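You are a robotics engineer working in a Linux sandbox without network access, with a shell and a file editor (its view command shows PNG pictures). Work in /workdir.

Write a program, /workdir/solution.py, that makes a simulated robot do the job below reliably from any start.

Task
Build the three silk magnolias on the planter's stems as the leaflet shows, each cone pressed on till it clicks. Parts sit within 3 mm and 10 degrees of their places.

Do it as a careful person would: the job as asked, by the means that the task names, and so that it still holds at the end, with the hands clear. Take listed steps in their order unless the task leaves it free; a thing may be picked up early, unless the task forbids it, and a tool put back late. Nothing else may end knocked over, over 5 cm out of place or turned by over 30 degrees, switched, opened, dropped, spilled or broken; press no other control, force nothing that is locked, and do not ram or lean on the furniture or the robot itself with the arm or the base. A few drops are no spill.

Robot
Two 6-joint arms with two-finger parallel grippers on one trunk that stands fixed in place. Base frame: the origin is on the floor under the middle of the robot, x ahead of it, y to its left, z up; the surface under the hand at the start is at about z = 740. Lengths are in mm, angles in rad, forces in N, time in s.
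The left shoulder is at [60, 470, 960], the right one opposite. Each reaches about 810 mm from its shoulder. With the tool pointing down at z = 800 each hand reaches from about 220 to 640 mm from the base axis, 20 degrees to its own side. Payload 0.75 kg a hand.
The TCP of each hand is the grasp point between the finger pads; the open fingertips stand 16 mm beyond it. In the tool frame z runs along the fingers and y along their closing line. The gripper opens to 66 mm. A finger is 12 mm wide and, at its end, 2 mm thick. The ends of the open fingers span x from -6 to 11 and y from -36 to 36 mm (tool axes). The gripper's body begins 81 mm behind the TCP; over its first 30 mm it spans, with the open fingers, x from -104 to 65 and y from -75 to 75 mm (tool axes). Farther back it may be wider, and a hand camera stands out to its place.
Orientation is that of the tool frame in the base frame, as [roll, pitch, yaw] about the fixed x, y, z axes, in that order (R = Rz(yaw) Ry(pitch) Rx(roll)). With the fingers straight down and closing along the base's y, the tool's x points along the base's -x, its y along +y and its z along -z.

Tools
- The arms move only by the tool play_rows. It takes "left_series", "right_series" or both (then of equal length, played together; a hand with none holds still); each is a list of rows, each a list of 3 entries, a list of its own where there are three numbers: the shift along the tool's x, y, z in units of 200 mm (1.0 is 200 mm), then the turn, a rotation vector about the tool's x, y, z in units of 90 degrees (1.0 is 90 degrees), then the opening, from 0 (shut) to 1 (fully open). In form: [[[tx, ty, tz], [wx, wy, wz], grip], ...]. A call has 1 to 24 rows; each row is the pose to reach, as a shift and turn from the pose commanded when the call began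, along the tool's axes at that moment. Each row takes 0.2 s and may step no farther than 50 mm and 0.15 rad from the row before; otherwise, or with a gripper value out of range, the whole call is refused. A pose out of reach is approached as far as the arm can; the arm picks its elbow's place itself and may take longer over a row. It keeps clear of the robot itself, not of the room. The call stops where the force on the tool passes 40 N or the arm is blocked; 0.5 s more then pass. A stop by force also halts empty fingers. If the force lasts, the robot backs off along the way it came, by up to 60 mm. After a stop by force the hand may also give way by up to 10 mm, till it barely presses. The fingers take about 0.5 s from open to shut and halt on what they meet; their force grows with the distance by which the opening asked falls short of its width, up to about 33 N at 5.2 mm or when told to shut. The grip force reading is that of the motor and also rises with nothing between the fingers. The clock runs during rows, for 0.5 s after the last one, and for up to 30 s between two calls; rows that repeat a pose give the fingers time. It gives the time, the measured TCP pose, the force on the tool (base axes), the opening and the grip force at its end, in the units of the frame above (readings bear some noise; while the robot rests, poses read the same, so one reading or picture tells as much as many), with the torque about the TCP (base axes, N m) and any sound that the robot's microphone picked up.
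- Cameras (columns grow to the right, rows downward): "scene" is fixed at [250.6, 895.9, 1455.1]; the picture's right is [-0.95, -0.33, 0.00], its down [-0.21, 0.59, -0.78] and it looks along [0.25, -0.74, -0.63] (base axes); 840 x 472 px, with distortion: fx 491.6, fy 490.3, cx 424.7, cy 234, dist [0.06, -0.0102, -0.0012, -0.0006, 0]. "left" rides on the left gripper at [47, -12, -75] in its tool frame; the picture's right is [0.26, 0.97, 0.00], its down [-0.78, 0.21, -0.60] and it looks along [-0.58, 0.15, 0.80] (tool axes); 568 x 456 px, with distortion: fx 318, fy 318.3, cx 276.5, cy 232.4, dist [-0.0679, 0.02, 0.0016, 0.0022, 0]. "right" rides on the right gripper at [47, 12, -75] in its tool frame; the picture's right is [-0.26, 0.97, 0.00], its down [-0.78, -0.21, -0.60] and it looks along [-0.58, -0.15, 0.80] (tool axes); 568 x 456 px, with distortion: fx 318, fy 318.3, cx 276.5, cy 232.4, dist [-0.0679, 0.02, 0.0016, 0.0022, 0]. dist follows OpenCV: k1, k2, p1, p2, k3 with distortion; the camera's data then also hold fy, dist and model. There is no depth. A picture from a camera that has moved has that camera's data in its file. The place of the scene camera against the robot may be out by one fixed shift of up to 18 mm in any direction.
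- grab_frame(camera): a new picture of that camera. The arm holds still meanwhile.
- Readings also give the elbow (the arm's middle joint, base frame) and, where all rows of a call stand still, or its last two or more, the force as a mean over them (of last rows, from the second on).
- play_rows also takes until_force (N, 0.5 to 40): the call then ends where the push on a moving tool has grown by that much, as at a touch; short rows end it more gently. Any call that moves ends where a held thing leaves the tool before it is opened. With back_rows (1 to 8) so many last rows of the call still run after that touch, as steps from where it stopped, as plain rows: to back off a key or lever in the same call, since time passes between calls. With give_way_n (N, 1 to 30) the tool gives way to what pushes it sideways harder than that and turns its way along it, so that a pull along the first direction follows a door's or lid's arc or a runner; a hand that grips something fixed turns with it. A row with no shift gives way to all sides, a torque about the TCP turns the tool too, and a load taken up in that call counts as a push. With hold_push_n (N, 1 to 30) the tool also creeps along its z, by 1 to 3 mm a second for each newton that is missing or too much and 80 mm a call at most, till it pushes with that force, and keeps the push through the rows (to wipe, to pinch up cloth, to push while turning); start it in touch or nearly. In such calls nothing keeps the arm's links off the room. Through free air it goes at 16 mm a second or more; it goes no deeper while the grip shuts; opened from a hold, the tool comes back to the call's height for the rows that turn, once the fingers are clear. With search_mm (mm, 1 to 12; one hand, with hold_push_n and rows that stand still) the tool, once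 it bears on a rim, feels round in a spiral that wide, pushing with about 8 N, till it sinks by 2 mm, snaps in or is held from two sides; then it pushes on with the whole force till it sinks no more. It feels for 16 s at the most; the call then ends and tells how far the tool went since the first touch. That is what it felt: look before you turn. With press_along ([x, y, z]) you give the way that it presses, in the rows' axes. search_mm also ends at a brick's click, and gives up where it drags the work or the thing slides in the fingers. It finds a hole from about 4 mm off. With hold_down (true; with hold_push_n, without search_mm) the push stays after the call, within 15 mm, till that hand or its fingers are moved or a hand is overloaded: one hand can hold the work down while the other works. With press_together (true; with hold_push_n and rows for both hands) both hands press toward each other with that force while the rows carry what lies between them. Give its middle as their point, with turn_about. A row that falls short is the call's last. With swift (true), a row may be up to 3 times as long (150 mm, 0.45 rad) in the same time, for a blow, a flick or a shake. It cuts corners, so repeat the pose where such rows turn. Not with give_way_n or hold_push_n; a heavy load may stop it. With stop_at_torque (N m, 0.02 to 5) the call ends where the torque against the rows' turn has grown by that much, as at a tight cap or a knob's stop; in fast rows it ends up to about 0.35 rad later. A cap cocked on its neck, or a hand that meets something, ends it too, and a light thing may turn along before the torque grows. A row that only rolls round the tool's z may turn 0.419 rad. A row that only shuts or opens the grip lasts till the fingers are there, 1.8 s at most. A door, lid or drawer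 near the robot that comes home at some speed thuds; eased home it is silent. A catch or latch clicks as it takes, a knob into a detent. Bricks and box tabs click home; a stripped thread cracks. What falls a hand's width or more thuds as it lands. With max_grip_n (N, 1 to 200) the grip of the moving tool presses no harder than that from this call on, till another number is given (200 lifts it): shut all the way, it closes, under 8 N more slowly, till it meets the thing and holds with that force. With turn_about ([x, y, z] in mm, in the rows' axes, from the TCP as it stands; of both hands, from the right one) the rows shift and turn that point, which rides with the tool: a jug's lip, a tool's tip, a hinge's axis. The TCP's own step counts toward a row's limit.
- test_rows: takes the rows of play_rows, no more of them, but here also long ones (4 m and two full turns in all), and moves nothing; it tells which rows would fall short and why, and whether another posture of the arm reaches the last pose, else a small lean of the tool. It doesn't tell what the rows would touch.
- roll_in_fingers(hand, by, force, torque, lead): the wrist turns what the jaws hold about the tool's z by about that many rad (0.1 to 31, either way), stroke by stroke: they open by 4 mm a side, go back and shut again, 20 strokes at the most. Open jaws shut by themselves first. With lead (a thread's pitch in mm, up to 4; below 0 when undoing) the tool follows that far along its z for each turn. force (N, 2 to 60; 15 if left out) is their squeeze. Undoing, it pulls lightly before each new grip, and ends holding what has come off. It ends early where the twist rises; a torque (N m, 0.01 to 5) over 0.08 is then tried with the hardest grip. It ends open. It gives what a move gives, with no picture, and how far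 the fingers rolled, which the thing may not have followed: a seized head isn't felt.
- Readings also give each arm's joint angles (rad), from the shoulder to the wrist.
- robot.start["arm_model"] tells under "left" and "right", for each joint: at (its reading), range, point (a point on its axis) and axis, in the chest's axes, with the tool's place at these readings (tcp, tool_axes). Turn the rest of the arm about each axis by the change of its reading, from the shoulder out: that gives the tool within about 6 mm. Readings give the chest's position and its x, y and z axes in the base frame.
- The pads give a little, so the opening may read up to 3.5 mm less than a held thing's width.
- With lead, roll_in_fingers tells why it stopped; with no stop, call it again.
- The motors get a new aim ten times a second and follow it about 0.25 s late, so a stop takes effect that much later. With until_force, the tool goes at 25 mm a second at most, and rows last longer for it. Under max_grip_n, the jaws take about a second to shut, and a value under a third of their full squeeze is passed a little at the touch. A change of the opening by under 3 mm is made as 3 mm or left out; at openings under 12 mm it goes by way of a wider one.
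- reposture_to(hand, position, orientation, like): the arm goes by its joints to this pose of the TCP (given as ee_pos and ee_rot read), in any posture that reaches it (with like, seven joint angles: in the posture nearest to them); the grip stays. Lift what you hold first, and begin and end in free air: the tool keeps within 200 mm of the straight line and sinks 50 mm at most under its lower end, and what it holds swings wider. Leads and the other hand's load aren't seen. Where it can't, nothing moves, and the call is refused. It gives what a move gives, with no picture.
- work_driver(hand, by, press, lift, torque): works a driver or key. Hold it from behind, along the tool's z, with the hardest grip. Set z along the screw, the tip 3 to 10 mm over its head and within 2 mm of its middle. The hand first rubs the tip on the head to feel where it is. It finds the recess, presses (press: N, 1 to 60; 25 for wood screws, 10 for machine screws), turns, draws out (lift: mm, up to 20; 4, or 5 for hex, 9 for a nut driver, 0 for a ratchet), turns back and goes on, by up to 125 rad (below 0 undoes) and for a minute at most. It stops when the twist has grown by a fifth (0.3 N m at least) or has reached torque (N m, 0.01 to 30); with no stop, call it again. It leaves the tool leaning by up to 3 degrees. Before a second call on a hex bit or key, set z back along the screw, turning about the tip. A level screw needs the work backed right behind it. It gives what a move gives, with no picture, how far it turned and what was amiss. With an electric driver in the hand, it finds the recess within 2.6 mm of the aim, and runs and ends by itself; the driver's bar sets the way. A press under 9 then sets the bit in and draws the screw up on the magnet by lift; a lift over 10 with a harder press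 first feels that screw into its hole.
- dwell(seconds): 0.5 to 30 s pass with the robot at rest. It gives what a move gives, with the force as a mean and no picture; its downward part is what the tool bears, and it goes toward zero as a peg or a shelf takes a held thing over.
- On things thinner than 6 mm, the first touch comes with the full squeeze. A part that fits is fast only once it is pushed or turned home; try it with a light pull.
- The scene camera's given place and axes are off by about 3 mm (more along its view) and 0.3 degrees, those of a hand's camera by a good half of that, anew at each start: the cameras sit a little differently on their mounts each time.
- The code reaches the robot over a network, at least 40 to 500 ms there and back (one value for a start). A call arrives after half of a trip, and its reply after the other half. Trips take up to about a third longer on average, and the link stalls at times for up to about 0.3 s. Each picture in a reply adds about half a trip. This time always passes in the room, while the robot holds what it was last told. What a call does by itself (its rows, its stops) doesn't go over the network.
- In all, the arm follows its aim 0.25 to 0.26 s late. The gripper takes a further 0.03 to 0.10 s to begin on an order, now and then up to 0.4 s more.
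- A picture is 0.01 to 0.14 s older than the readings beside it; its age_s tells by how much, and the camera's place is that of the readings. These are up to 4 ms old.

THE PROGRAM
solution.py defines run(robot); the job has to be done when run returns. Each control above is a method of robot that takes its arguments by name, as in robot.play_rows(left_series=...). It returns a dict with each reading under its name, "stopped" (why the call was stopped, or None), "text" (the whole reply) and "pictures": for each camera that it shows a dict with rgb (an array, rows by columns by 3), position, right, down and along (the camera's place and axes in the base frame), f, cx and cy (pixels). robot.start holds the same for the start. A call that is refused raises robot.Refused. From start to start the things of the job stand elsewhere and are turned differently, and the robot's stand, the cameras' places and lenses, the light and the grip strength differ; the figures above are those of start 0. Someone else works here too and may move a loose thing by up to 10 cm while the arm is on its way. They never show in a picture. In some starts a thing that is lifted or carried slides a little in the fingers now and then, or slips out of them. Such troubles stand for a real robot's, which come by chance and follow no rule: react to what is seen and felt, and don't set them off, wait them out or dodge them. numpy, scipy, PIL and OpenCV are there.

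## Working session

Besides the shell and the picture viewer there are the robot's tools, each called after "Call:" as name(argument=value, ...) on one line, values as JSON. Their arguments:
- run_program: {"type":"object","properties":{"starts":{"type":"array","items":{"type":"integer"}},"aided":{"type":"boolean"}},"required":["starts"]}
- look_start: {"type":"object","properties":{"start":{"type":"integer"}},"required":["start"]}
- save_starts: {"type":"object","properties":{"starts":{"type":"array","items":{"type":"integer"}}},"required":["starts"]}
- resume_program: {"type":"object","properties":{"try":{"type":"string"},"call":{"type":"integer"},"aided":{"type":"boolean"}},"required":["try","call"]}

Start 0 reads:
t: 0.0
left_ee_pos: [337.7, 103.1, 1007.0]
left_ee_rot: [3.13, -0.007, 3.138]
left_wrist_force: [0.3, -0.3, 0.1]
left_ft_torque: [0.01, 0.01, 0.01]
left_grip_width: 65.9
left_finger_force: 0.1
left_joint angles: [0.923, 0.367, 0.0, 1.244, -0.002, 1.545, 0.92]
left_elbow: [158.0, 339.9, 1219.0]
right_ee_pos: [319.8, -150.4, 1053.3]
right_ee_rot: [-3.129, -0.009, -3.138]
right_wrist_force: [0.0, 0.3, -0.3]
right_ft_torque: [-0.03, 0.03, -0.02]
right_grip_width: 65.9
right_finger_force: 0.1
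right_joint angles: [0.888, 0.188, 0.0, 1.351, 0.0, 1.618, 0.885]
right_elbow: [132.0, -381.1, 1243.9]
chest position: [-0.1, -0.0, 959.9]
chest axes: [[1.0, 0.0, 0.0], [0.0, 1.0, 0.0], [0.0, 0.0, 1.0]]
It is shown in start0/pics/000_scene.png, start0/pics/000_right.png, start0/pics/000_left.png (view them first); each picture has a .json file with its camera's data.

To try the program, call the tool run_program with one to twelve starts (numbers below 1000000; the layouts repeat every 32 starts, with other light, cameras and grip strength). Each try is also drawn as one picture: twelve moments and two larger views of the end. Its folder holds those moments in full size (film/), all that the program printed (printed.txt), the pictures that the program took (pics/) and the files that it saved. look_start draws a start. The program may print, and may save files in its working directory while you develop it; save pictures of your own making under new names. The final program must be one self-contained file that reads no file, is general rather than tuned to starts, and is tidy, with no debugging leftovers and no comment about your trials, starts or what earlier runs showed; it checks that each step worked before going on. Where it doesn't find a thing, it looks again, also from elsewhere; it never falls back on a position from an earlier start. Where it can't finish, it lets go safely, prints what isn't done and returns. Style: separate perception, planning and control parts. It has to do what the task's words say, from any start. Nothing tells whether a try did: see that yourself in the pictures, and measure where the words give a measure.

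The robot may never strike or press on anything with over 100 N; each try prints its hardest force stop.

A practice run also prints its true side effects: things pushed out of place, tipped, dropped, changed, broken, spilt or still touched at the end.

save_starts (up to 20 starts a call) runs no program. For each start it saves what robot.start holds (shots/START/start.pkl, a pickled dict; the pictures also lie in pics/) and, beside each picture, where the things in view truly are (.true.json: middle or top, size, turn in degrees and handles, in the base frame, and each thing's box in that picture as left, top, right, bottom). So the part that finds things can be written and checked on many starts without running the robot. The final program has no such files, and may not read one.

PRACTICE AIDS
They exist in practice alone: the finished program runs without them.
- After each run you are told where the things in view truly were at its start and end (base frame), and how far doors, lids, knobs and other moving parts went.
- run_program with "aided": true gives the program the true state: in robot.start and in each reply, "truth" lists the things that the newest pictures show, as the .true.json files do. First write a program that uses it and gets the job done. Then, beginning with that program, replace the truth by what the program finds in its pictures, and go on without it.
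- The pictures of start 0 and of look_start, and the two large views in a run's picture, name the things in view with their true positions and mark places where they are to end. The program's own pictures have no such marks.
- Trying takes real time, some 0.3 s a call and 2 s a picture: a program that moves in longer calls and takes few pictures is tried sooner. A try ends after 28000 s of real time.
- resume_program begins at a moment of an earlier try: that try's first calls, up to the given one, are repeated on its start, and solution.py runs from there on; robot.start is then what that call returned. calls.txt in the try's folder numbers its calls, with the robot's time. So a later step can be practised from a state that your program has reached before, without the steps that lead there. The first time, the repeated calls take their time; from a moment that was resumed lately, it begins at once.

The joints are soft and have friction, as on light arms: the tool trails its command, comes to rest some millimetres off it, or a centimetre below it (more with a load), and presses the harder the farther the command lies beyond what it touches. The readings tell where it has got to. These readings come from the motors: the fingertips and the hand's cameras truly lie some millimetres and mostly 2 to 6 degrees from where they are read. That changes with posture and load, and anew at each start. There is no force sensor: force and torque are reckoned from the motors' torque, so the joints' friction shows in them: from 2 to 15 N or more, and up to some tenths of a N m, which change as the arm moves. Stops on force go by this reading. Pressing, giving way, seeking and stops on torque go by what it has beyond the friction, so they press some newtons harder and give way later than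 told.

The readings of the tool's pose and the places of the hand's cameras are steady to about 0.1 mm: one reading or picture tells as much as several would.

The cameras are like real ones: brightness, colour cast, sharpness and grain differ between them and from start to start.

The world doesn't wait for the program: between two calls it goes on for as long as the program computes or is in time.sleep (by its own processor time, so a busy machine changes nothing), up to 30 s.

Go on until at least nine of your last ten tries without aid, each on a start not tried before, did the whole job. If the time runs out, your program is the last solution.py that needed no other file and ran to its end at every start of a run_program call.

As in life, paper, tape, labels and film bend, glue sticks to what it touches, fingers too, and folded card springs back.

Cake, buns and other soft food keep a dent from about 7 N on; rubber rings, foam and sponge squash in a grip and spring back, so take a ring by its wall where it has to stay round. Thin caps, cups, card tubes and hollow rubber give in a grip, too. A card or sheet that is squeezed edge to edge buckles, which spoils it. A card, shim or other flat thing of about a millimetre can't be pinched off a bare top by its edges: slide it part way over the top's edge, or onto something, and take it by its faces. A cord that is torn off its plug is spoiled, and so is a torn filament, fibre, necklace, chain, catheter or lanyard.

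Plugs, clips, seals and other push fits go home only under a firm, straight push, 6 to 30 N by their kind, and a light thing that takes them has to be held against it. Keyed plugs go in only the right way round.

```bash
cd /workdir; ls -laR . | head -50; cat start0/pics/*.json; nproc; free -g; python3 -c "import cv2, numpy, scipy; print(cv2.__version__, numpy.__version__, scipy.__version__)"
```

```text
.:
total 16
drwxr-xr-x  4 agent agent 4096 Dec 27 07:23 .
drwxr-xr-x 22 root  root  4096 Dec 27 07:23 ..
drwxr-xr-x  2 agent agent 4096 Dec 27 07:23 pics
drwxr-xr-x  3 agent agent 4096 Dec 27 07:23 start0

./pics:
total 8
drwxr-xr-x 2 agent agent 4096 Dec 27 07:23 .
drwxr-xr-x 4 agent agent 4096 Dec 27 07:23 ..

./start0:
total 12
drwxr-xr-x 3 agent agent 4096 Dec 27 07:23 .
drwxr-xr-x 4 agent agent 4096 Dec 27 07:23 ..
drwxr-xr-x 2 agent agent 4096 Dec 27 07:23 pics

./start0/pics:
total 1204
drwxr-xr-x 2 agent agent   4096 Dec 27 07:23 .
drwxr-xr-x 3 agent agent   4096 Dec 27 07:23 ..
-rw-r--r-- 1 agent agent    270 Jan  1  1970 000_left.json
-rw-r--r-- 1 agent agent 303736 Jan  1  1970 000_left.png
-rw-r--r-- 1 agent agent    274 Jan  1  1970 000_right.json
-rw-r--r-- 1 agent agent 294079 Jan  1  1970 000_right.png
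-rw-r--r-- 1 agent agent    273 Jan  1  1970 000_scene.json
-rw-r--r-- 1 agent agent 606835 Jan  1  1970 000_scene.png
{"position": [291.6, 89.3, 1082.5], "right": [-0.253, 0.9673, 0.0146], "down": [0.7809, 0.1952, 0.5934], "along": [0.5712, 0.1615, -0.8048], "f": 318.0, "cx": 276.5, "cy": 232.4, "fy": 318.3, "dist": [-0.0679, 0.02, 0.0016, 0.0022, 0], "model": "radial", "age_s": 0.039}{"position": [273.2, -137.5, 1129.7], "right": [0.2528, 0.9674, -0.0127], "down": [0.7825, -0.1968, 0.5908], "along": [0.5691, -0.1593, -0.8066], "f": 318.0, "cx": 276.5, "cy": 232.4, "fy": 318.3, "dist": [-0.0679, 0.02, 0.0016, 0.0022, 0], "model": "radial", "age_s": 0.04}{"position": [250.6, 895.9, 1455.1], "right": [-0.9452, -0.3264, 0.0], "down": [-0.2051, 0.5939, -0.7779], "along": [0.2539, -0.7353, -0.6284], "f": 491.6, "cx": 424.7, "cy": 234.0, "fy": 490.3, "dist": [0.06, -0.0102, -0.0012, -0.0006, 0], "model": "radial", "age_s": 0.1}2
               total        used        free      shared  buff/cache   available
Mem:               3           0           3           0           0           3
Swap:              0           0           0
4.12.0 2.3.5 1.16.1
```

View /workdir/start0/pics/000_scene.png

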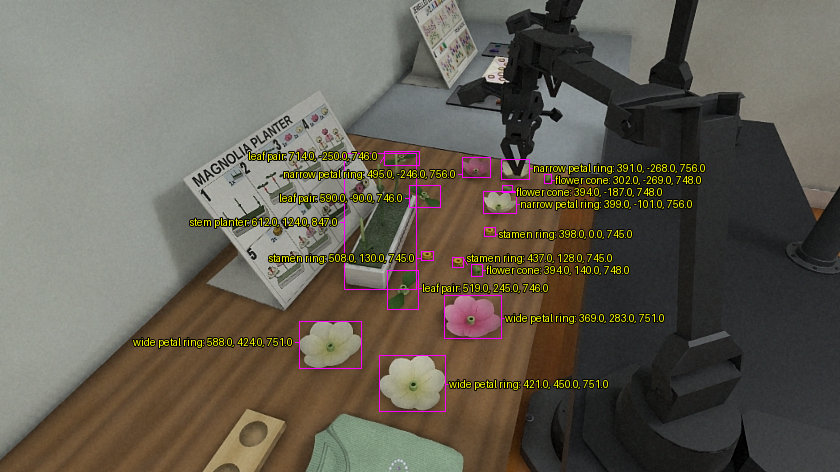

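View /workdir/start0/pics/000_right.png

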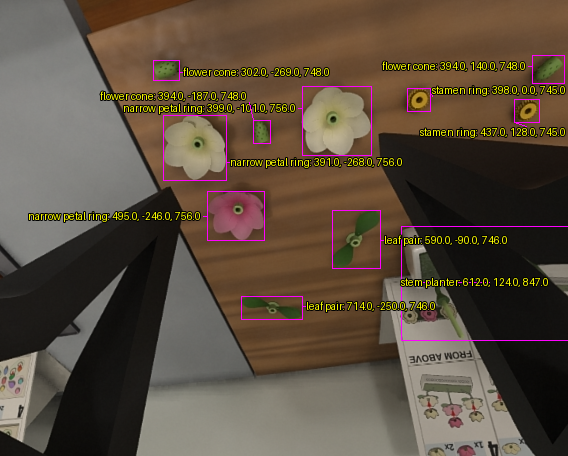

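View /workdir/start0/pics/000_left.png

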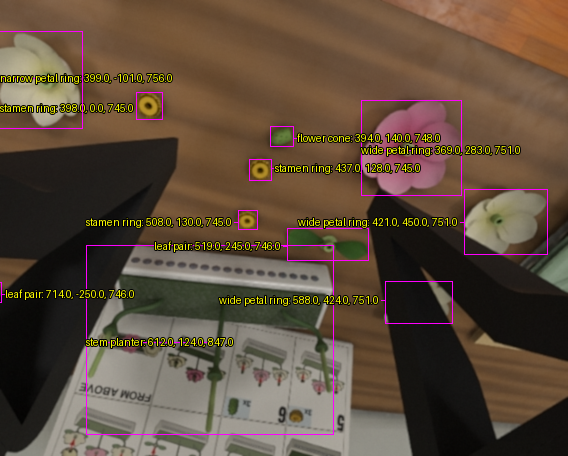

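Call:
save_starts(starts=[0,1,2,3,4,5,6,7,8,9,10,11,12,13,14,15])

```text
shots/0: start.pkl, pics/000_scene.true.json, pics/000_right.true.json, pics/000_left.true.json
shots/1: start.pkl, pics/000_scene.true.json, pics/000_right.true.json, pics/000_left.true.json
shots/2: start.pkl, pics/000_scene.true.json, pics/000_right.true.json, pics/000_left.true.json
shots/3: start.pkl, pics/000_scene.true.json, pics/000_right.true.json, pics/000_left.true.json
shots/4: start.pkl, pics/000_scene.true.json, pics/000_right.true.json, pics/000_left.true.json
shots/5: start.pkl, pics/000_scene.true.json, pics/000_right.true.json, pics/000_left.true.json
shots/6: start.pkl, pics/000_scene.true.json, pics/000_right.true.json, pics/000_left.true.json
shots/7: start.pkl, pics/000_scene.true.json, pics/000_right.true.json, pics/000_left.true.json
shots/8: start.pkl, pics/000_scene.true.json, pics/000_right.true.json, pics/000_left.true.json
shots/9: start.pkl, pics/000_scene.true.json, pics/000_right.true.json, pics/000_left.true.json
shots/10: start.pkl, pics/000_scene.true.json, pics/000_right.true.json, pics/000_left.true.json
shots/11: start.pkl, pics/000_scene.true.json, pics/000_right.true.json, pics/000_left.true.json
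shots/12: start.pkl, pics/000_scene.true.json, pics/000_right.true.json, pics/000_left.true.json
shots/13: start.pkl, pics/000_scene.true.json, pics/000_right.true.json, pics/000_left.true.json
shots/14: start.pkl, pics/000_scene.true.json, pics/000_right.true.json, pics/000_left.true.json
shots/15: start.pkl, pics/000_scene.true.json, pics/000_right.true.json, pics/000_left.true.json
```

```bash
cd /workdir; ls -R shots/0; cat shots/0/pics/000_scene.true.json; python3 -c "
import pickle
d=pickle.load(open('shots/0/start.pkl','rb'))
for k,v in d.items():
    if k=='pictures':
        for c,p in v.items(): print(c,{a:(b if a!='rgb' else b.shape) for a,b in p.items()})
    else: print(k,':',v)
"
```

```text
shots/0:
pics
start.pkl

shots/0/pics:
000_left.json
000_left.png
000_left.true.json
000_right.json
000_right.png
000_right.true.json
000_scene.json
000_scene.png
000_scene.true.json
{"time_s": 0.0, "things": [{"name": "stem planter", "centre": [612.0, 124.0, 847.0], "size": [280.0, 85.0, 214.0], "yaw": 97.0, "tilt": 0, "foot_top_z": [740.0, 954.0], "box": [344, 153, 416, 289]}, {"name": "leaf pair", "centre": [519.0, 245.0, 746.0], "size": [118.0, 33.0, 12.0], "yaw": 89.0, "tilt": 0, "foot_top_z": [740.0, 752.0], "box": [387, 270, 418, 309]}, {"name": "wide petal ring", "centre": [421.0, 450.0, 751.0], "size": [109.0, 103.0, 23.0], "yaw": -94.0, "tilt": 0, "foot_top_z": [740.0, 763.0], "box": [379, 355, 445, 411]}, {"name": "narrow petal ring", "centre": [391.0, -268.0, 756.0], "size": [80.0, 75.0, 32.0], "yaw": -82.0, "tilt": 0, "foot_top_z": [740.0, 772.0], "box": [501, 159, 529, 179]}, {"name": "stamen ring", "centre": [437.0, 128.0, 745.0], "size": [24.0, 24.0, 10.0], "yaw": -171.0, "tilt": 0, "foot_top_z": [740.0, 750.0], "box": [452, 257, 463, 267]}, {"name": "leaf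 pair", "centre": [590.0, -90.0, 746.0], "size": [118.0, 33.0, 12.0], "yaw": -35.0, "tilt": 0, "foot_top_z": [740.0, 752.0], "box": [409, 185, 440, 207]}, {"name": "wide petal ring", "centre": [369.0, 283.0, 751.0], "size": [109.0, 103.0, 23.0], "yaw": 62.0, "tilt": 0, "foot_top_z": [740.0, 763.0], "box": [444, 295, 501, 338]}, {"name": "narrow petal ring", "centre": [495.0, -246.0, 756.0], "size": [80.0, 75.0, 32.0], "yaw": -7.0, "tilt": 0, "foot_top_z": [740.0, 772.0], "box": [462, 157, 490, 177]}, {"name": "stamen ring", "centre": [398.0, 0.0, 745.0], "size": [24.0, 24.0, 10.0], "yaw": -30.0, "tilt": 0, "foot_top_z": [740.0, 750.0], "box": [484, 227, 495, 236]}, {"name": "leaf pair", "centre": [714.0, -250.0, 746.0], "size": [118.0, 33.0, 12.0], "yaw": -125.0, "tilt": 0, "foot_top_z": [740.0, 752.0], "box": [384, 151, 419, 165]}, {"name": "wide petal ring", "centre": [588.0, 424.0, 751.0], "size": [109.0, 103.0, 23.0], "yaw": -160.0, "tilt": 0, "foot_top_z": [740.0, 763.0], "box": [299, 321, 361, 368]}, {"name": "narrow petal ring", "centre": [399.0, -101.0, 756.0], "size": [80.0, 75.0, 32.0], "yaw": -52.0, "tilt": 0, "foot_top_z": [740.0, 772.0], "box": [483, 191, 516, 213]}, {"name": "stamen ring", "centre": [508.0, 130.0, 745.0], "size": [24.0, 24.0, 10.0], "yaw": -80.0, "tilt": 0, "foot_top_z": [740.0, 750.0], "box": [421, 251, 433, 260]}, {"name": "flower cone", "centre": [394.0, -187.0, 748.0], "size": [16.0, 16.0, 24.0], "yaw": 179.0, "tilt": 92, "foot_top_z": [739.0, 756.0], "box": [502, 185, 512, 192]}, {"name": "flower cone", "centre": [394.0, 140.0, 748.0], "size": [16.0, 16.0, 24.0], "yaw": -50.0, "tilt": 92, "foot_top_z": [739.0, 756.0], "box": [471, 264, 482, 276]}, {"name": "flower cone", "centre": [302.0, -269.0, 748.0], "size": [16.0, 16.0, 24.0], "yaw":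 89.0, "tilt": 92, "foot_top_z": [739.0, 756.0], "box": [544, 174, 551, 183]}]}stopped : None
text : t: 0.0
left_ee_pos: [337.7, 103.1, 1007.0]
left_ee_rot: [3.13, -0.007, 3.138]
left_wrist_force: [0.3, -0.3, 0.1]
left_ft_torque: [0.01, 0.01, 0.01]
left_grip_width: 65.9
left_finger_force: 0.1
left_joint angles: [0.923, 0.367, 0.0, 1.244, -0.002, 1.545, 0.92]
left_elbow: [158.0, 339.9, 1219.0]
right_ee_pos: [319.8, -150.4, 1053.3]
right_ee_rot: [-3.129, -0.009, -3.138]
right_wrist_force: [0.0, 0.3, -0.3]
right_ft_torque: [-0.03, 0.03, -0.02]
right_grip_width: 65.9
right_finger_force: 0.1
right_joint angles: [0.888, 0.188, 0.0, 1.351, 0.0, 1.618, 0.885]
right_elbow: [132.0, -381.1, 1243.9]
chest position: [-0.1, -0.0, 959.9]
chest axes: [[1.0, 0.0, 0.0], [0.0, 1.0, 0.0], [0.0, 0.0, 1.0]]
t : 0.0
left_ee_pos : [337.7, 103.1, 1007.0]
left_ee_rot : [3.13, -0.007, 3.138]
left_wrist_force : [0.3, -0.3, 0.1]
left_ft_torque : [0.01, 0.01, 0.01]
left_grip_width : 65.9
left_finger_force : 0.1
left_joint angles : [0.923, 0.367, 0.0, 1.244, -0.002, 1.545, 0.92]
left_elbow : [158.0, 339.9, 1219.0]
right_ee_pos : [319.8, -150.4, 1053.3]
right_ee_rot : [-3.129, -0.009, -3.138]
right_wrist_force : [0.0, 0.3, -0.3]
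right_ft_torque : [-0.03, 0.03, -0.02]
right_grip_width : 65.9
right_finger_force : 0.1
right_joint angles : [0.888, 0.188, 0.0, 1.351, 0.0, 1.618, 0.885]
right_elbow : [132.0, -381.1, 1243.9]
chest position : [-0.1, -0.0, 959.9]
chest axes : [[1.0, 0.0, 0.0], [0.0, 1.0, 0.0], [0.0, 0.0, 1.0]]
scene {'position': array([ 250.6,  895.9, 1455.1]), 'right': array([-0.9452, -0.3264,  0.    ]), 'down': array([-0.2051,  0.5939, -0.7779]), 'along': array([ 0.2539, -0.7353, -0.6284]), 'f': 491.6, 'cx': 424.7, 'cy': 234.0, 'fy': 490.3, 'dist': array([ 0.06  , -0.0102, -0.0012, -0.0006,  0.    ]), 'model': 'radial', 'age_s': 0.1, 'rgb': (472, 840, 3)}
right {'position': array([ 273.2, -137.5, 1129.7]), 'right': array([ 0.2528,  0.9674, -0.0127]), 'down': array([ 0.7825, -0.1968,  0.5908]), 'along': array([ 0.5691, -0.1593, -0.8066]), 'f': 318.0, 'cx': 276.5, 'cy': 232.4, 'fy': 318.3, 'dist': array([-0.0679,  0.02  ,  0.0016,  0.0022,  0.    ]), 'model': 'radial', 'age_s': 0.04, 'rgb': (456, 568, 3)}
left {'position': array([ 291.6,   89.3, 1082.5]), 'right': array([-0.253 ,  0.9673,  0.0146]), 'down': array([0.7809, 0.1952, 0.5934]), 'along': array([ 0.5712,  0.1615, -0.8048]), 'f': 318.0, 'cx': 276.5, 'cy': 232.4, 'fy': 318.3, 'dist': array([-0.0679,  0.02  ,  0.0016,  0.0022,  0.    ]), 'model': 'radial', 'age_s': 0.039, 'rgb': (456, 568, 3)}
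arm_model : {'left': {'at': [0.92398, 0.36634, 0.0, 1.24459, -0.0014, 1.54427, 0.91996], 'range': [[-3.05433, 3.05433], [-1.81514, 1.22173], [0.0, 0.0], [0.03491, 3.10669], [-3.05433, 3.05433], [-1.8326, 2.19911], [-3.05433, 3.05433]], 'point': [[60.0, 470.0, -48.1], [60.0, 470.0, 0.0], [60.0, 470.0, 0.0], [158.3, 339.9, 258.8], [278.7, 180.4, 250.7], [338.9, 100.7, 246.7], [338.2, 101.9, 142.0]], 'axis': [[0.0, 0.0, -1.0], [0.798, 0.6027, 0.0], [0.0, 0.0, 0.0], [0.798, 0.6027, 0.0], [-0.6022, 0.7974, 0.0401], [0.798, 0.6026, 0.0014], [0.0071, -0.0117, 0.9999]], 'slides': [False, False, False, False, False, False, False], 'tcp': [337.6, 103.0, 47.0], 'tool_axes': [[-1.0, 0.0032, 0.0064], [0.0033, 0.9999, 0.0117], [-0.0063, 0.0117, -0.9999]]}, 'right': {'at': [0.8889, 0.18867, 0.0, 1.35054, 0.00017, 1.61757, 0.88471], 'range': [[-3.05433, 3.05433], [-1.81514, 1.22173], [0.0, 0.0], [0.03491, 3.10669], [-3.05433, 3.05433], [-1.8326, 2.19911], [-3.05433, 3.05433]], 'point': [[60.0, -470.0, -48.0], [60.0, -470.0, 0.0], [60.0, -470.0, 0.0], [132.3, -380.9, 283.5], [258.3, -225.7, 289.9], [321.3, -148.1, 293.0], [320.3, -149.4, 188.3]], 'axis': [[0.0, 0.0, 1.0], [-0.7763, 0.6303, 0.0], [0.0, 0.0, 0.0], [-0.7763, 0.6303, 0.0], [0.63, 0.7759, 0.0317], [-0.7763, 0.6303, 0.0001], [-0.0097, -0.0117, -0.9999]], 'slides': [False, False, False, False, False, False, False], 'tcp': [319.5, -150.5, 93.3], 'tool_axes': [[-1.0, -0.0032, 0.0089], [-0.0033, 0.9999, -0.0117], [-0.0089, -0.0117, -0.9999]]}}
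```

Call:
save_starts(starts=[16,17,18,19,20,21,22,23,24,25,26,27,28,29,30,31])

```text
shots/16: start.pkl, pics/000_scene.true.json, pics/000_right.true.json, pics/000_left.true.json
shots/17: start.pkl, pics/000_scene.true.json, pics/000_right.true.json, pics/000_left.true.json
shots/18: start.pkl, pics/000_scene.true.json, pics/000_right.true.json, pics/000_left.true.json
shots/19: start.pkl, pics/000_scene.true.json, pics/000_right.true.json, pics/000_left.true.json
shots/20: start.pkl, pics/000_scene.true.json, pics/000_right.true.json, pics/000_left.true.json
shots/21: start.pkl, pics/000_scene.true.json, pics/000_right.true.json, pics/000_left.true.json
shots/22: start.pkl, pics/000_scene.true.json, pics/000_right.true.json, pics/000_left.true.json
shots/23: start.pkl, pics/000_scene.true.json, pics/000_right.true.json, pics/000_left.true.json
shots/24: start.pkl, pics/000_scene.true.json, pics/000_right.true.json, pics/000_left.true.json
shots/25: start.pkl, pics/000_scene.true.json, pics/000_right.true.json, pics/000_left.true.json
shots/26: start.pkl, pics/000_scene.true.json, pics/000_right.true.json, pics/000_left.true.json
shots/27: start.pkl, pics/000_scene.true.json, pics/000_right.true.json, pics/000_left.true.json
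shots/28: start.pkl, pics/000_scene.true.json, pics/000_right.true.json, pics/000_left.true.json
shots/29: start.pkl, pics/000_scene.true.json, pics/000_right.true.json, pics/000_left.true.json
shots/30: start.pkl, pics/000_scene.true.json, pics/000_right.true.json, pics/000_left.true.json
shots/31: start.pkl, pics/000_scene.true.json, pics/000_right.true.json, pics/000_left.true.json
```

```bash
cd /workdir; mkdir -p v; cat > mont.py <<'E'
import pickle,cv2,numpy as np,sys
def load(s): return pickle.load(open(f'shots/{s}/start.pkl','rb'))
if __name__=='__main__':
    ims=[load(s)['pictures']['scene']['rgb'] for s in range(1,7)]
    im=np.vstack([np.hstack(ims[i:i+2]) for i in range(0,6,2)])
    cv2.imwrite('v/m.png',im[...,::-1])
    d=load(0)
    im=d['pictures']['scene']['rgb'][80:320,170:430]
    cv2.imwrite('v/a.png',cv2.resize(im,None,fx=5,fy=5,interpolation=cv2.INTER_CUBIC)[...,::-1])
E
python3 mont.py
```

```text
(no output)
```

View /workdir/v/m.png

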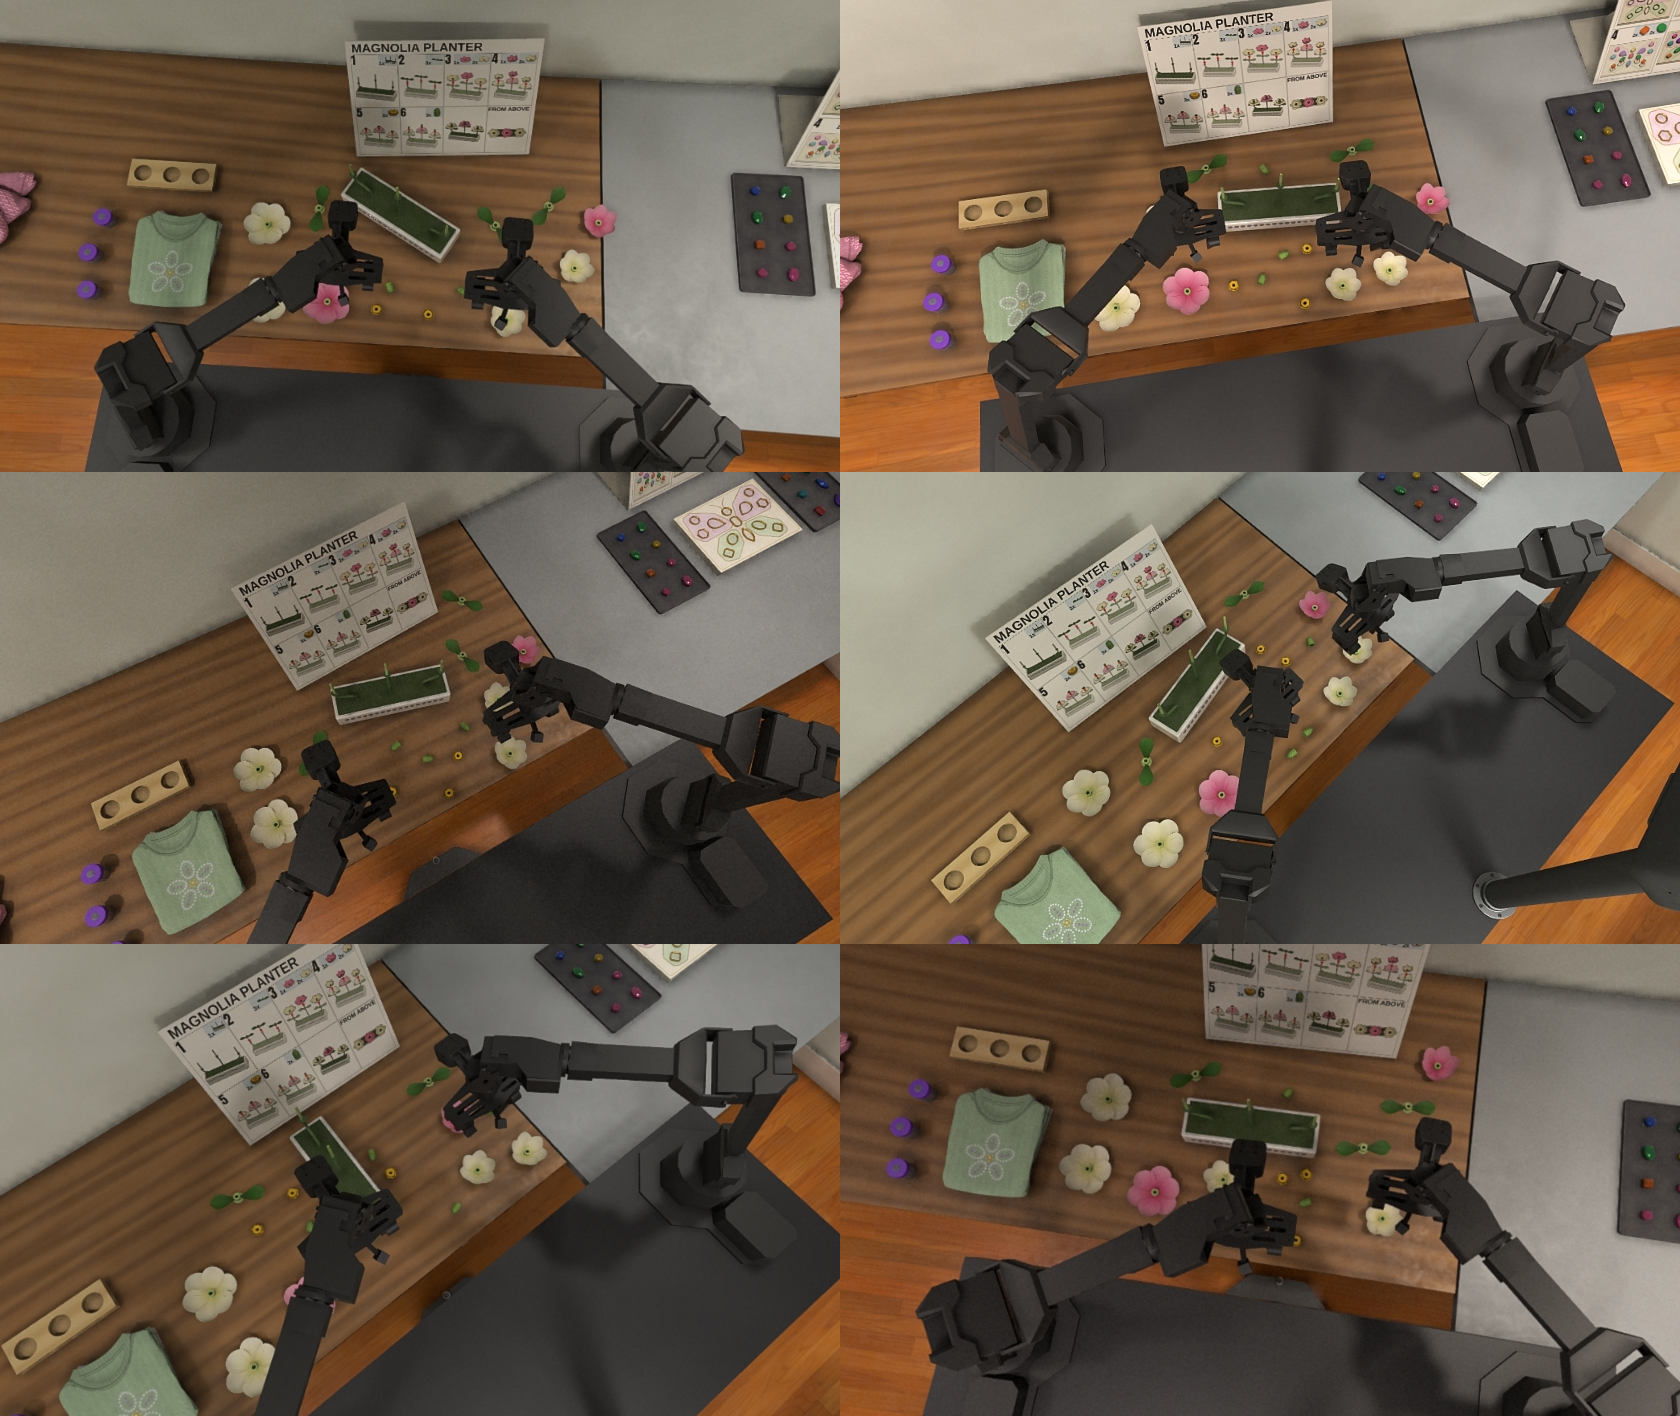

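View /workdir/v/a.png

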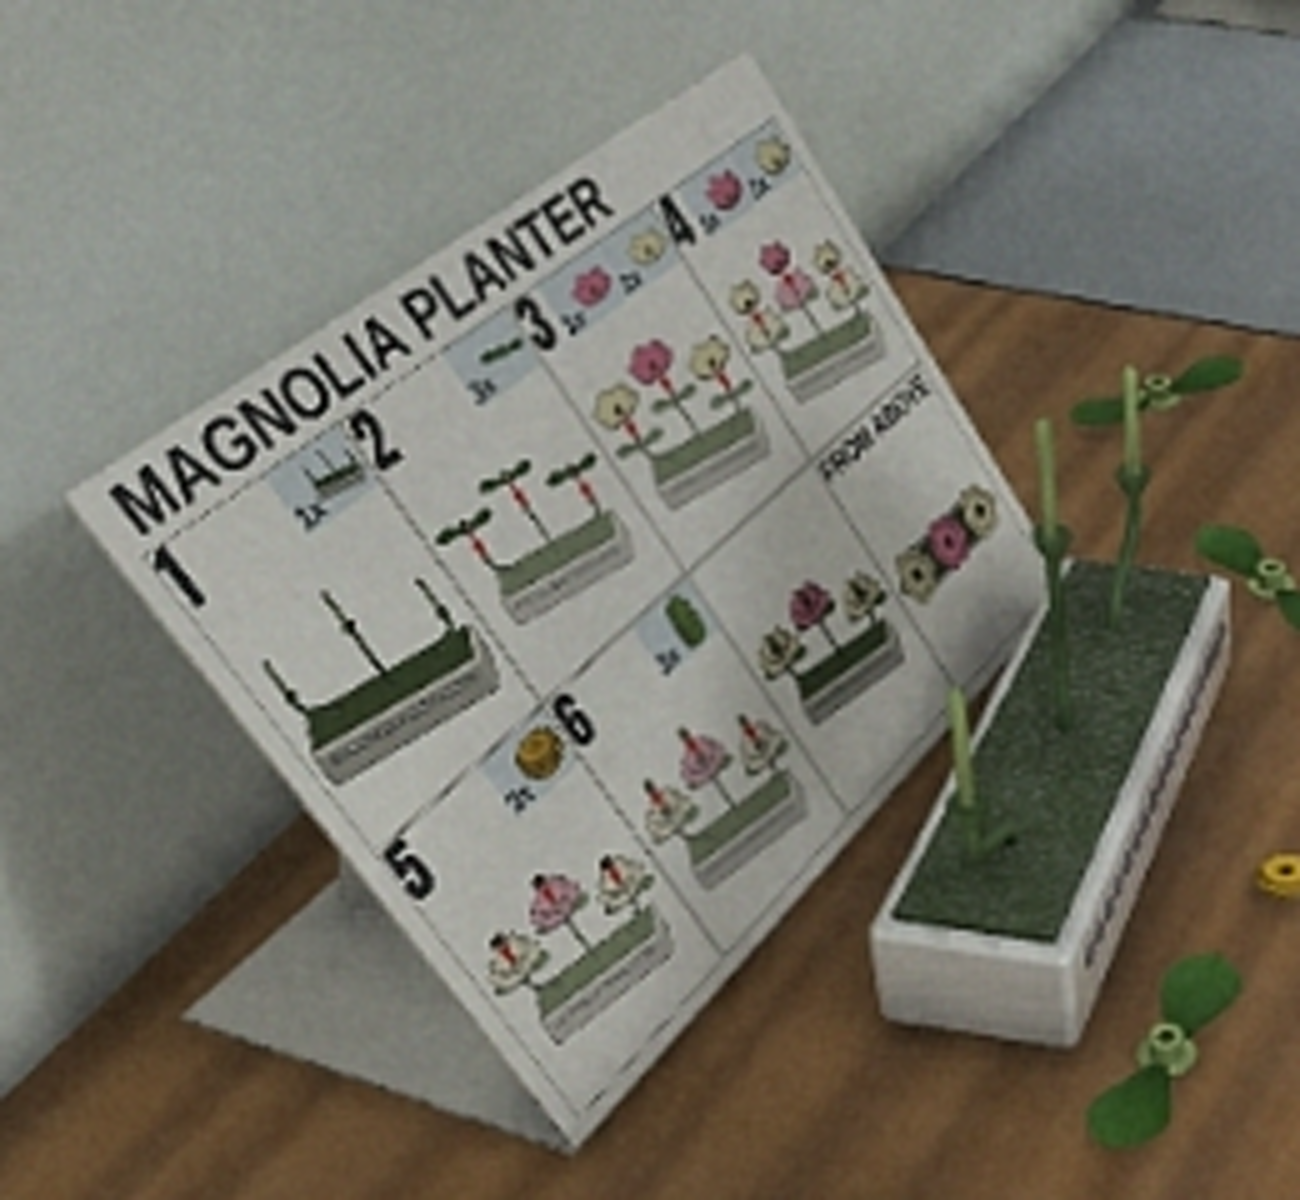

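```bash
cd /workdir; cat > stats.py <<'E'
import json,numpy as np,pickle
for s in range(32):
    T={}
    for c in ('scene','left','right'):
        for t in json.load(open(f'shots/{s}/pics/000_{c}.true.json'))['things']:
            T[(t['name'],tuple(t['centre']))]=t
    d=pickle.load(open(f'shots/{s}/start.pkl','rb'))
    print('---',s,len(T),'scene',d['pictures']['scene']['position'],d['pictures']['scene']['f'],d['pictures']['scene']['rgb'].shape,d['pictures']['left']['rgb'].shape,d['pictures']['left']['f'],'chest',d['chest position'],'sh',d['arm_model']['left']['point'][1])
    by={}
    for (n,c),t in T.items(): by.setdefault(n,[]).append(t)
    print('   ',' | '.join(n[:6]+' '+' '.join('(%d,%d%s)'%(t['centre'][0],t['centre'][1],(',%d,y%d'%(t['centre'][2],t['yaw']) if n.startswith('stem') else ',t%d'%t['tilt'] if n.startswith('flo') else '')) for t in v) for n,v in sorted(by.items())))
E
python3 stats.py
```

```text
--- 0 16 scene [ 250.6  895.9 1455.1] 491.6 (472, 840, 3) (456, 568, 3) 318.0 chest [-0.1, -0.0, 959.9] sh [60.0, 470.0, 0.0]
    flower (394,-187,t92) (394,140,t92) (302,-269,t92) | leaf p (519,245) (590,-90) (714,-250) | narrow (391,-268) (495,-246) (399,-101) | stamen (437,128) (398,0) (508,130) | stem p (612,124,847,y97) | wide p (421,450) (369,283) (588,424)
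--- 1 16 scene [ 109.9  -71.1 2163. ] 627.8 (472, 840, 3) (456, 568, 3) 318.0 chest [-0.1, -0.0, 960.0] sh [60.0, 470.0, 0.0]
    flower (414,-273,t92) (380,-123,t92) (376,41,t92) | leaf p (559,224) (541,-196) (599,-322) | narrow (449,-382) (563,-438) (320,-226) | stamen (325,68) (321,-50) (441,234) | stem p (547,29,847,y-120) | wide p (333,315) (337,181) (510,339)
--- 2 16 scene [   4.2   52.1 2125.8] 627.8 (472, 840, 3) (456, 568, 3) 318.0 chest [0.0, 0.1, 960.1] sh [60.0, 470.0, 0.0]
    flower (628,-35,t92) (360,12,t92) (409,-47,t92) | leaf p (654,104) (498,-279) (647,-254) | narrow (336,-279) (484,-410) (316,-165) | stamen (416,-102) (289,-74) (355,78) | stem p (519,-52,847,y-94) | wide p (344,343) (358,182) (537,202)
--- 3 16 scene [ 203.1   42.1 1864.6] 478.3 (472, 840, 3) (456, 568, 3) 318.0 chest [0.1, -0.0, 959.9] sh [60.0, 470.0, 0.0]
    flower (449,-201,t92) (424,-82,t92) (489,-27,t92) | leaf p (571,153) (620,-292) (760,-372) | narrow (341,-261) (552,-431) (471,-307) | stamen (396,-148) (329,-85) (396,30) | stem p (605,-78,847,y-106) | wide p (458,295) (414,160) (596,280)
--- 4 16 scene [  74.2  371.8 2110.8] 610.7 (472, 840, 3) (456, 568, 3) 318.0 chest [-0.1, 0.1, 960.0] sh [60.0, 470.0, 0.0]
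    flower (306,-20,t92) (296,49,t92) (464,-197,t92) | leaf p (526,294) (413,18) (677,-180) | narrow (364,-255) (518,-274) (317,-144) | stamen (443,147) (470,-114) (537,-95) | stem p (570,82,847,y-79) | wide p (361,400) (342,228) (563,433)
--- 5 16 scene [ 146.5  147.5 1819.2] 510.1 (472, 840, 3) (456, 568, 3) 318.0 chest [0.1, -0.0, 959.8] sh [60.0, 470.0, 0.0]
    flower (530,-10,t92) (318,-79,t92) (483,189,t92) | leaf p (634,276) (597,-226) (489,-311) | narrow (319,-288) (478,-218) (354,-173) | stamen (567,178) (545,282) (471,-18) | stem p (520,71,847,y-1) | wide p (315,432) (350,275) (490,424)
--- 6 16 scene [ 221.2   51.  1879.8] 547.6 (472, 840, 3) (456, 568, 3) 318.0 chest [0.1, 0.0, 960.0] sh [60.0, 470.0, 0.0]
    flower (385,-17,t92) (619,52,t92) (447,-285,t92) | leaf p (629,257) (521,-124) (626,-208) | narrow (378,-180) (726,-260) (407,159) | stamen (446,-12) (306,-10) (430,37) | stem p (523,117,847,y91) | wide p (388,446) (362,296) (546,433)
--- 7 16 scene [ 121.1  216.1 2175.4] 620.1 (472, 840, 3) (456, 568, 3) 318.0 chest [-0.0, -0.0, 959.9] sh [60.0, 470.0, 0.0]
    flower (471,-162,t92) (464,-249,t92) (466,-99,t92) | leaf p (587,243) (605,-150) (673,-242) | narrow (461,-341) (336,-129) (305,94) | stamen (303,201) (276,8) (379,-241) | stem p (518,29,847,y-156) | wide p (324,452) (381,307) (680,433)
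--- 8 16 scene [  -7.   -85.6 2163.2] 627.8 (472, 840, 3) (456, 568, 3) 318.0 chest [-0.1, -0.1, 960.1] sh [60.0, 470.0, 0.0]
    flower (446,-150,t92) (277,-57,t92) (396,-11,t92) | leaf p (506,343) (513,-212) (660,-235) | narrow (315,-264) (446,-312) (349,-134) | stamen (496,-16) (378,51) (475,71) | stem p (572,67,847,y-89) | wide p (367,432) (396,239) (570,438)
--- 9 16 scene [  66.4 -282.2 2188.9] 627.8 (472, 840, 3) (456, 568, 3) 318.0 chest [0.1, -0.1, 960.0] sh [60.0, 470.0, 0.0]
    flower (324,-36,t92) (651,-288,t92) (323,14,t92) | leaf p (521,205) (472,-270) (762,-383) | narrow (389,-375) (508,-369) (340,-228) | stamen (441,-29) (437,-135) (552,-200) | stem p (526,-18,847,y-89) | wide p (324,339) (352,190) (506,339)
--- 10 16 scene [  30.7   56.6 2202.1] 627.8 (472, 840, 3) (456, 568, 3) 318.0 chest [0.0, -0.0, 960.0] sh [60.0, 470.0, 0.0]
    flower (369,49,t92) (334,-312,t92) (309,-91,t92) | leaf p (501,184) (425,58) (751,-337) | narrow (340,-423) (502,-336) (326,-231) | stamen (368,-108) (522,102) (600,127) | stem p (568,-77,847,y-108) | wide p (455,336) (314,168) (588,352)
--- 11 16 scene [ 238.3  -66.6 1866.4] 541.3 (472, 840, 3) (456, 568, 3) 318.0 chest [0.0, 0.1, 960.1] sh [60.0, 470.0, 0.0]
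    flower (627,-34,t92) (452,-213,t92) (391,-130,t92) | leaf p (524,237) (610,-251) (621,-364) | narrow (335,-323) (481,-363) (375,-49) | stamen (635,160) (425,190) (453,128) | stem p (531,17,847,y-91) | wide p (402,335) (333,198) (665,338)
--- 12 16 scene [ 259.1  229.3 1790.9] 412.7 (472, 840, 3) (456, 568, 3) 318.0 chest [-0.2, -0.1, 959.9] sh [60.0, 470.0, 0.0]
    flower (422,83,t92) (465,-242,t92) (473,-302,t92) | leaf p (602,161) (734,-253) (647,-344) | narrow (400,-416) (551,-378) (379,-300) | stamen (453,33) (437,-126) (333,-134) | stem p (578,-69,847,y-80) | wide p (402,338) (405,191) (545,318)
--- 13 16 scene [  -3.   -96.6 2164.9] 627.8 (472, 840, 3) (456, 568, 3) 318.0 chest [-0.1, -0.2, 960.0] sh [60.0, 470.0, 0.0]
    flower (669,119,t92) (665,193,t92) (449,41,t92) | leaf p (681,291) (537,-105) (711,-271) | narrow (434,-226) (557,-200) (367,-37) | stamen (348,460) (404,98) (425,211) | stem p (550,125,847,y-93) | wide p (461,478) (371,328) (634,466)
--- 14 16 scene [  77.   285.9 2181.6] 627.8 (472, 840, 3) (456, 568, 3) 318.0 chest [0.1, 0.0, 960.3] sh [60.0, 470.0, 0.0]
    flower (287,132,t92) (643,213,t92) (494,92,t92) | leaf p (552,298) (433,-133) (625,-236) | narrow (305,-248) (439,-255) (296,-73) | stamen (595,213) (357,89) (586,84) | stem p (513,-22,847,y-5) | wide p (393,436) (373,253) (630,432)
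--- 15 16 scene [ 224.   253.6 1881.9] 481.6 (472, 840, 3) (456, 568, 3) 318.0 chest [-0.1, 0.3, 960.1] sh [60.0, 470.0, 0.0]
    flower (455,192,t92) (398,183,t92) (429,0,t92) | leaf p (559,418) (603,-9) (635,-142) | narrow (359,-128) (480,-142) (325,53) | stamen (354,212) (491,50) (266,-25) | stem p (568,239,847,y-104) | wide p (341,537) (374,383) (626,524)
--- 16 16 scene [ 106.1  -32.1 2163.5] 627.8 (472, 840, 3) (456, 568, 3) 318.0 chest [-0.0, 0.1, 960.1] sh [60.0, 470.0, 0.0]
    flower (488,341,t92) (381,114,t92) (417,-44,t92) | leaf p (626,398) (619,-80) (642,-211) | narrow (501,-170) (492,-287) (376,-171) | stamen (299,97) (381,34) (312,-11) | stem p (538,155,847,y80) | wide p (315,435) (357,257) (465,434)
--- 17 16 scene [ 156.7   20.3 1887.1] 510.5 (472, 840, 3) (456, 568, 3) 318.0 chest [0.1, 0.1, 960.1] sh [60.0, 470.0, 0.0]
    flower (438,171,t92) (333,117,t92) (498,-97,t92) | leaf p (615,146) (593,-140) (651,-281) | narrow (302,-285) (471,-278) (339,-95) | stamen (592,439) (412,-50) (574,-217) | stem p (518,85,847,y-90) | wide p (355,436) (389,296) (585,335)
--- 18 16 scene [  95.5 1063.9 1719.9] 627.8 (472, 840, 3) (456, 568, 3) 318.0 chest [0.0, 0.0, 959.9] sh [60.0, 470.0, 0.0]
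    flower (369,-98,t92) (334,127,t92) (406,58,t92) | leaf p (586,255) (666,-201) (622,-309) | narrow (307,-289) (451,-334) (462,-165) | stamen (469,235) (452,4) (425,106) | stem p (568,55,847,y-108) | wide p (391,438) (342,260) (541,428)
--- 19 16 scene [  85.7  465.9 2135. ] 627.8 (472, 840, 3) (456, 568, 3) 318.0 chest [-0.1, 0.2, 960.0] sh [60.0, 470.0, 0.0]
    flower (615,218,t92) (314,333,t92) (582,116,t92) | leaf p (657,321) (609,23) (478,-249) | narrow (494,-128) (701,-158) (347,-192) | stamen (271,367) (296,108) (302,261) | stem p (443,90,847,y71) | wide p (372,491) (400,351) (595,485)
--- 20 16 scene [ -67.5 -116.  2165.5] 627.8 (472, 840, 3) (456, 568, 3) 318.0 chest [0.1, -0.0, 960.1] sh [60.0, 470.0, 0.0]
    flower (605,133,t92) (539,250,t92) (341,121,t92) | leaf p (582,312) (716,-275) (633,-176) | narrow (343,-291) (491,-237) (339,-78) | stamen (271,194) (341,76) (390,66) | stem p (497,57,847,y-87) | wide p (339,433) (359,294) (598,432)
--- 21 16 scene [ 243.7  127.8 1850.7] 552.1 (472, 840, 3) (456, 568, 3) 318.0 chest [0.0, -0.2, 960.0] sh [60.0, 470.0, 0.0]
    flower (405,-2,t92) (713,-190,t92) (544,-109,t92) | leaf p (606,299) (645,43) (410,-261) | narrow (325,-276) (568,-261) (371,-128) | stamen (335,57) (288,-129) (317,110) | stem p (536,74,847,y-93) | wide p (398,428) (370,230) (545,435)
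--- 22 16 scene [ 207.7  167.1 1888.2] 434.4 (472, 840, 3) (456, 568, 3) 318.0 chest [-0.1, -0.0, 960.1] sh [60.0, 470.0, 0.0]
    flower (408,42,t92) (312,15,t92) (462,50,t92) | leaf p (626,187) (544,-232) (758,-326) | narrow (301,-367) (459,-355) (328,-218) | stamen (351,-140) (440,191) (438,-142) | stem p (559,-17,847,y-96) | wide p (413,316) (309,125) (670,352)
--- 23 16 scene [ 128.     9.5 1878.7] 485.8 (472, 840, 3) (456, 568, 3) 318.0 chest [-0.0, -0.1, 959.8] sh [60.0, 470.0, 0.0]
    flower (349,-44,t92) (349,-363,t92) (344,-184,t92) | leaf p (574,203) (506,-217) (730,-330) | narrow (370,-275) (500,-371) (373,-111) | stamen (401,10) (277,-293) (294,-147) | stem p (572,5,847,y-62) | wide p (344,333) (352,131) (602,315)
--- 24 16 scene [ -42.8 -199.9 2108.5] 624.7 (472, 840, 3) (456, 568, 3) 318.0 chest [0.0, 0.1, 960.1] sh [60.0, 470.0, 0.0]
    flower (363,-101,t92) (470,141,t92) (324,67,t92) | leaf p (605,253) (425,-61) (573,-343) | narrow (325,-344) (443,-420) (390,-237) | stamen (371,3) (312,-95) (663,-254) | stem p (571,-19,847,y100) | wide p (342,336) (311,178) (492,327)
--- 25 16 scene [ 233.7 -243.  1837.6] 559.7 (472, 840, 3) (456, 568, 3) 318.0 chest [0.1, 0.0, 960.1] sh [60.0, 470.0, 0.0]
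    flower (298,-300,t92) (262,45,t92) (291,-7,t92) | leaf p (539,276) (504,-170) (699,-261) | narrow (387,-322) (511,-298) (370,-206) | stamen (572,205) (306,70) (277,123) | stem p (469,27,847,y139) | wide p (358,383) (372,241) (489,397)
--- 26 16 scene [  56.4  -27.6 2165.4] 627.8 (472, 840, 3) (456, 568, 3) 318.0 chest [0.0, -0.0, 960.0] sh [60.0, 470.0, 0.0]
    flower (437,152,t92) (590,-83,t92) (441,106,t92) | leaf p (509,307) (491,-124) (681,-191) | narrow (361,-285) (531,-299) (378,-22) | stamen (285,-120) (345,-120) (300,1) | stem p (583,118,847,y112) | wide p (406,445) (310,212) (547,425)
--- 27 16 scene [ 169.3  196.8 1853.1] 448.9 (472, 840, 3) (456, 568, 3) 318.0 chest [0.1, 0.1, 960.2] sh [60.0, 470.0, 0.0]
    flower (554,174,t92) (342,175,t92) (290,16,t92) | leaf p (567,285) (520,-227) (686,-156) | narrow (304,-230) (414,-219) (300,-99) | stamen (468,-36) (322,124) (400,-2) | stem p (458,179,847,y91) | wide p (310,497) (307,329) (565,480)
--- 28 16 scene [ 139.5 -270.4 2153.7] 627.8 (472, 840, 3) (456, 568, 3) 318.0 chest [-0.0, 0.1, 959.7] sh [60.0, 470.0, 0.0]
    flower (628,-29,t92) (439,256,t92) (373,148,t92) | leaf p (539,306) (587,-179) (457,-195) | narrow (350,-308) (578,-310) (336,-176) | stamen (347,210) (313,41) (615,102) | stem p (511,70,847,y-91) | wide p (387,440) (349,301) (554,443)
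--- 29 16 scene [ 170.1   88.8 1826.8] 438.5 (472, 840, 3) (456, 568, 3) 318.0 chest [-0.1, -0.1, 959.9] sh [60.0, 470.0, 0.0]
    flower (374,-33,t92) (349,66,t92) (428,7,t92) | leaf p (545,189) (534,-237) (662,-316) | narrow (364,-404) (552,-346) (362,-155) | stamen (300,-68) (403,-253) (414,247) | stem p (541,-29,847,y-102) | wide p (341,339) (375,157) (673,341)
--- 30 16 scene [  53.6  390.3 2138.3] 605.4 (472, 840, 3) (456, 568, 3) 318.0 chest [-0.1, 0.2, 959.9] sh [60.0, 470.0, 0.0]
    flower (275,-20,t92) (453,-175,t92) (485,194,t92) | leaf p (602,302) (436,-17) (601,-238) | narrow (313,-273) (467,-273) (342,-161) | stamen (351,129) (551,181) (323,-8) | stem p (569,0,847,y96) | wide p (377,436) (363,239) (529,452)
--- 31 16 scene [ 269.5   72.6 1842.7] 453.7 (472, 840, 3) (456, 568, 3) 318.0 chest [0.0, -0.1, 959.9] sh [60.0, 470.0, 0.0]
    flower (395,72,t92) (586,-155,t92) (532,-249,t92) | leaf p (301,-9) (645,-218) (583,-315) | narrow (379,-255) (417,-376) (452,-144) | stamen (467,55) (457,-46) (480,154) | stem p (564,45,847,y92) | wide p (350,396) (355,233) (525,285)
```

Call:
look_start(start=1)

```text
t: 0.0
left_ee_pos: [335.4, 109.6, 1029.7]
left_ee_rot: [3.128, -0.011, 3.136]
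left_wrist_force: [0.2, -0.3, 0.4]
left_ft_torque: [0.04, 0.01, -0.02]
left_grip_width: 65.9
left_finger_force: 0.0
left_joint angles: [0.918, 0.344, 0.0, 1.204, 0.0, 1.613, 0.913]
left_elbow: [154.9, 345.1, 1222.0]
right_ee_pos: [301.5, -184.6, 1097.2]
right_ee_rot: [-3.129, -0.01, -3.138]
right_wrist_force: [-0.6, 0.3, 0.2]
right_ft_torque: [0.04, -0.04, 0.03]
right_grip_width: 65.9
right_finger_force: 0.1
right_joint angles: [0.867, 0.068, 0.0, 1.361, 0.0, 1.726, 0.864]
right_elbow: [112.1, -409.1, 1255.1]
chest position: [-0.1, -0.0, 960.0]
chest axes: [[1.0, 0.0, 0.0], [0.0, 1.0, 0.0], [0.0, 0.0, 1.0]]
pictures: runs/003_start1/pics/000_scene.png, runs/003_start1/pics/000_right.png, runs/003_start1/pics/000_left.png
```

View /workdir/runs/003_start1/pics/000_left.png

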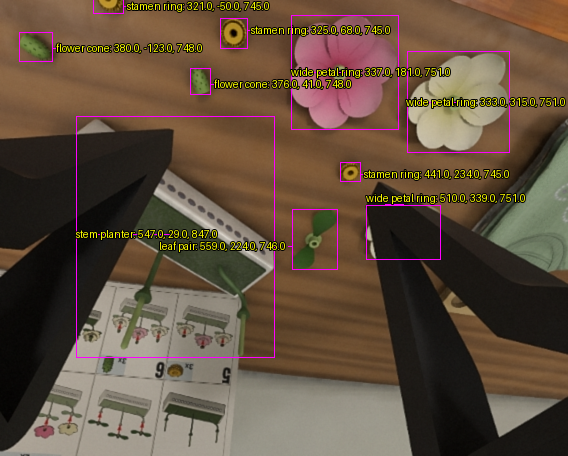

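```bash
cd /workdir; python3 -c "
from mont import *
ims=[]
for s in (1,2,5,6,13,14):
    d=load(s); ims.append(np.hstack([d['pictures']['left']['rgb'],d['pictures']['right']['rgb']]))
im=np.vstack([np.hstack(ims[i:i+2]) for i in range(0,6,2)])
cv2.imwrite('v/m.png',im[...,::-1])
"; ls runs/003_start1 runs/003_start1/pics; cat runs/003_start1/pics/000_left.true.json 2>/dev/null | head -c 1500
```

```text
runs/003_start1:
pics

runs/003_start1/pics:
000_left.json
000_left.png
000_right.json
000_right.png
000_scene.json
000_scene.png
```

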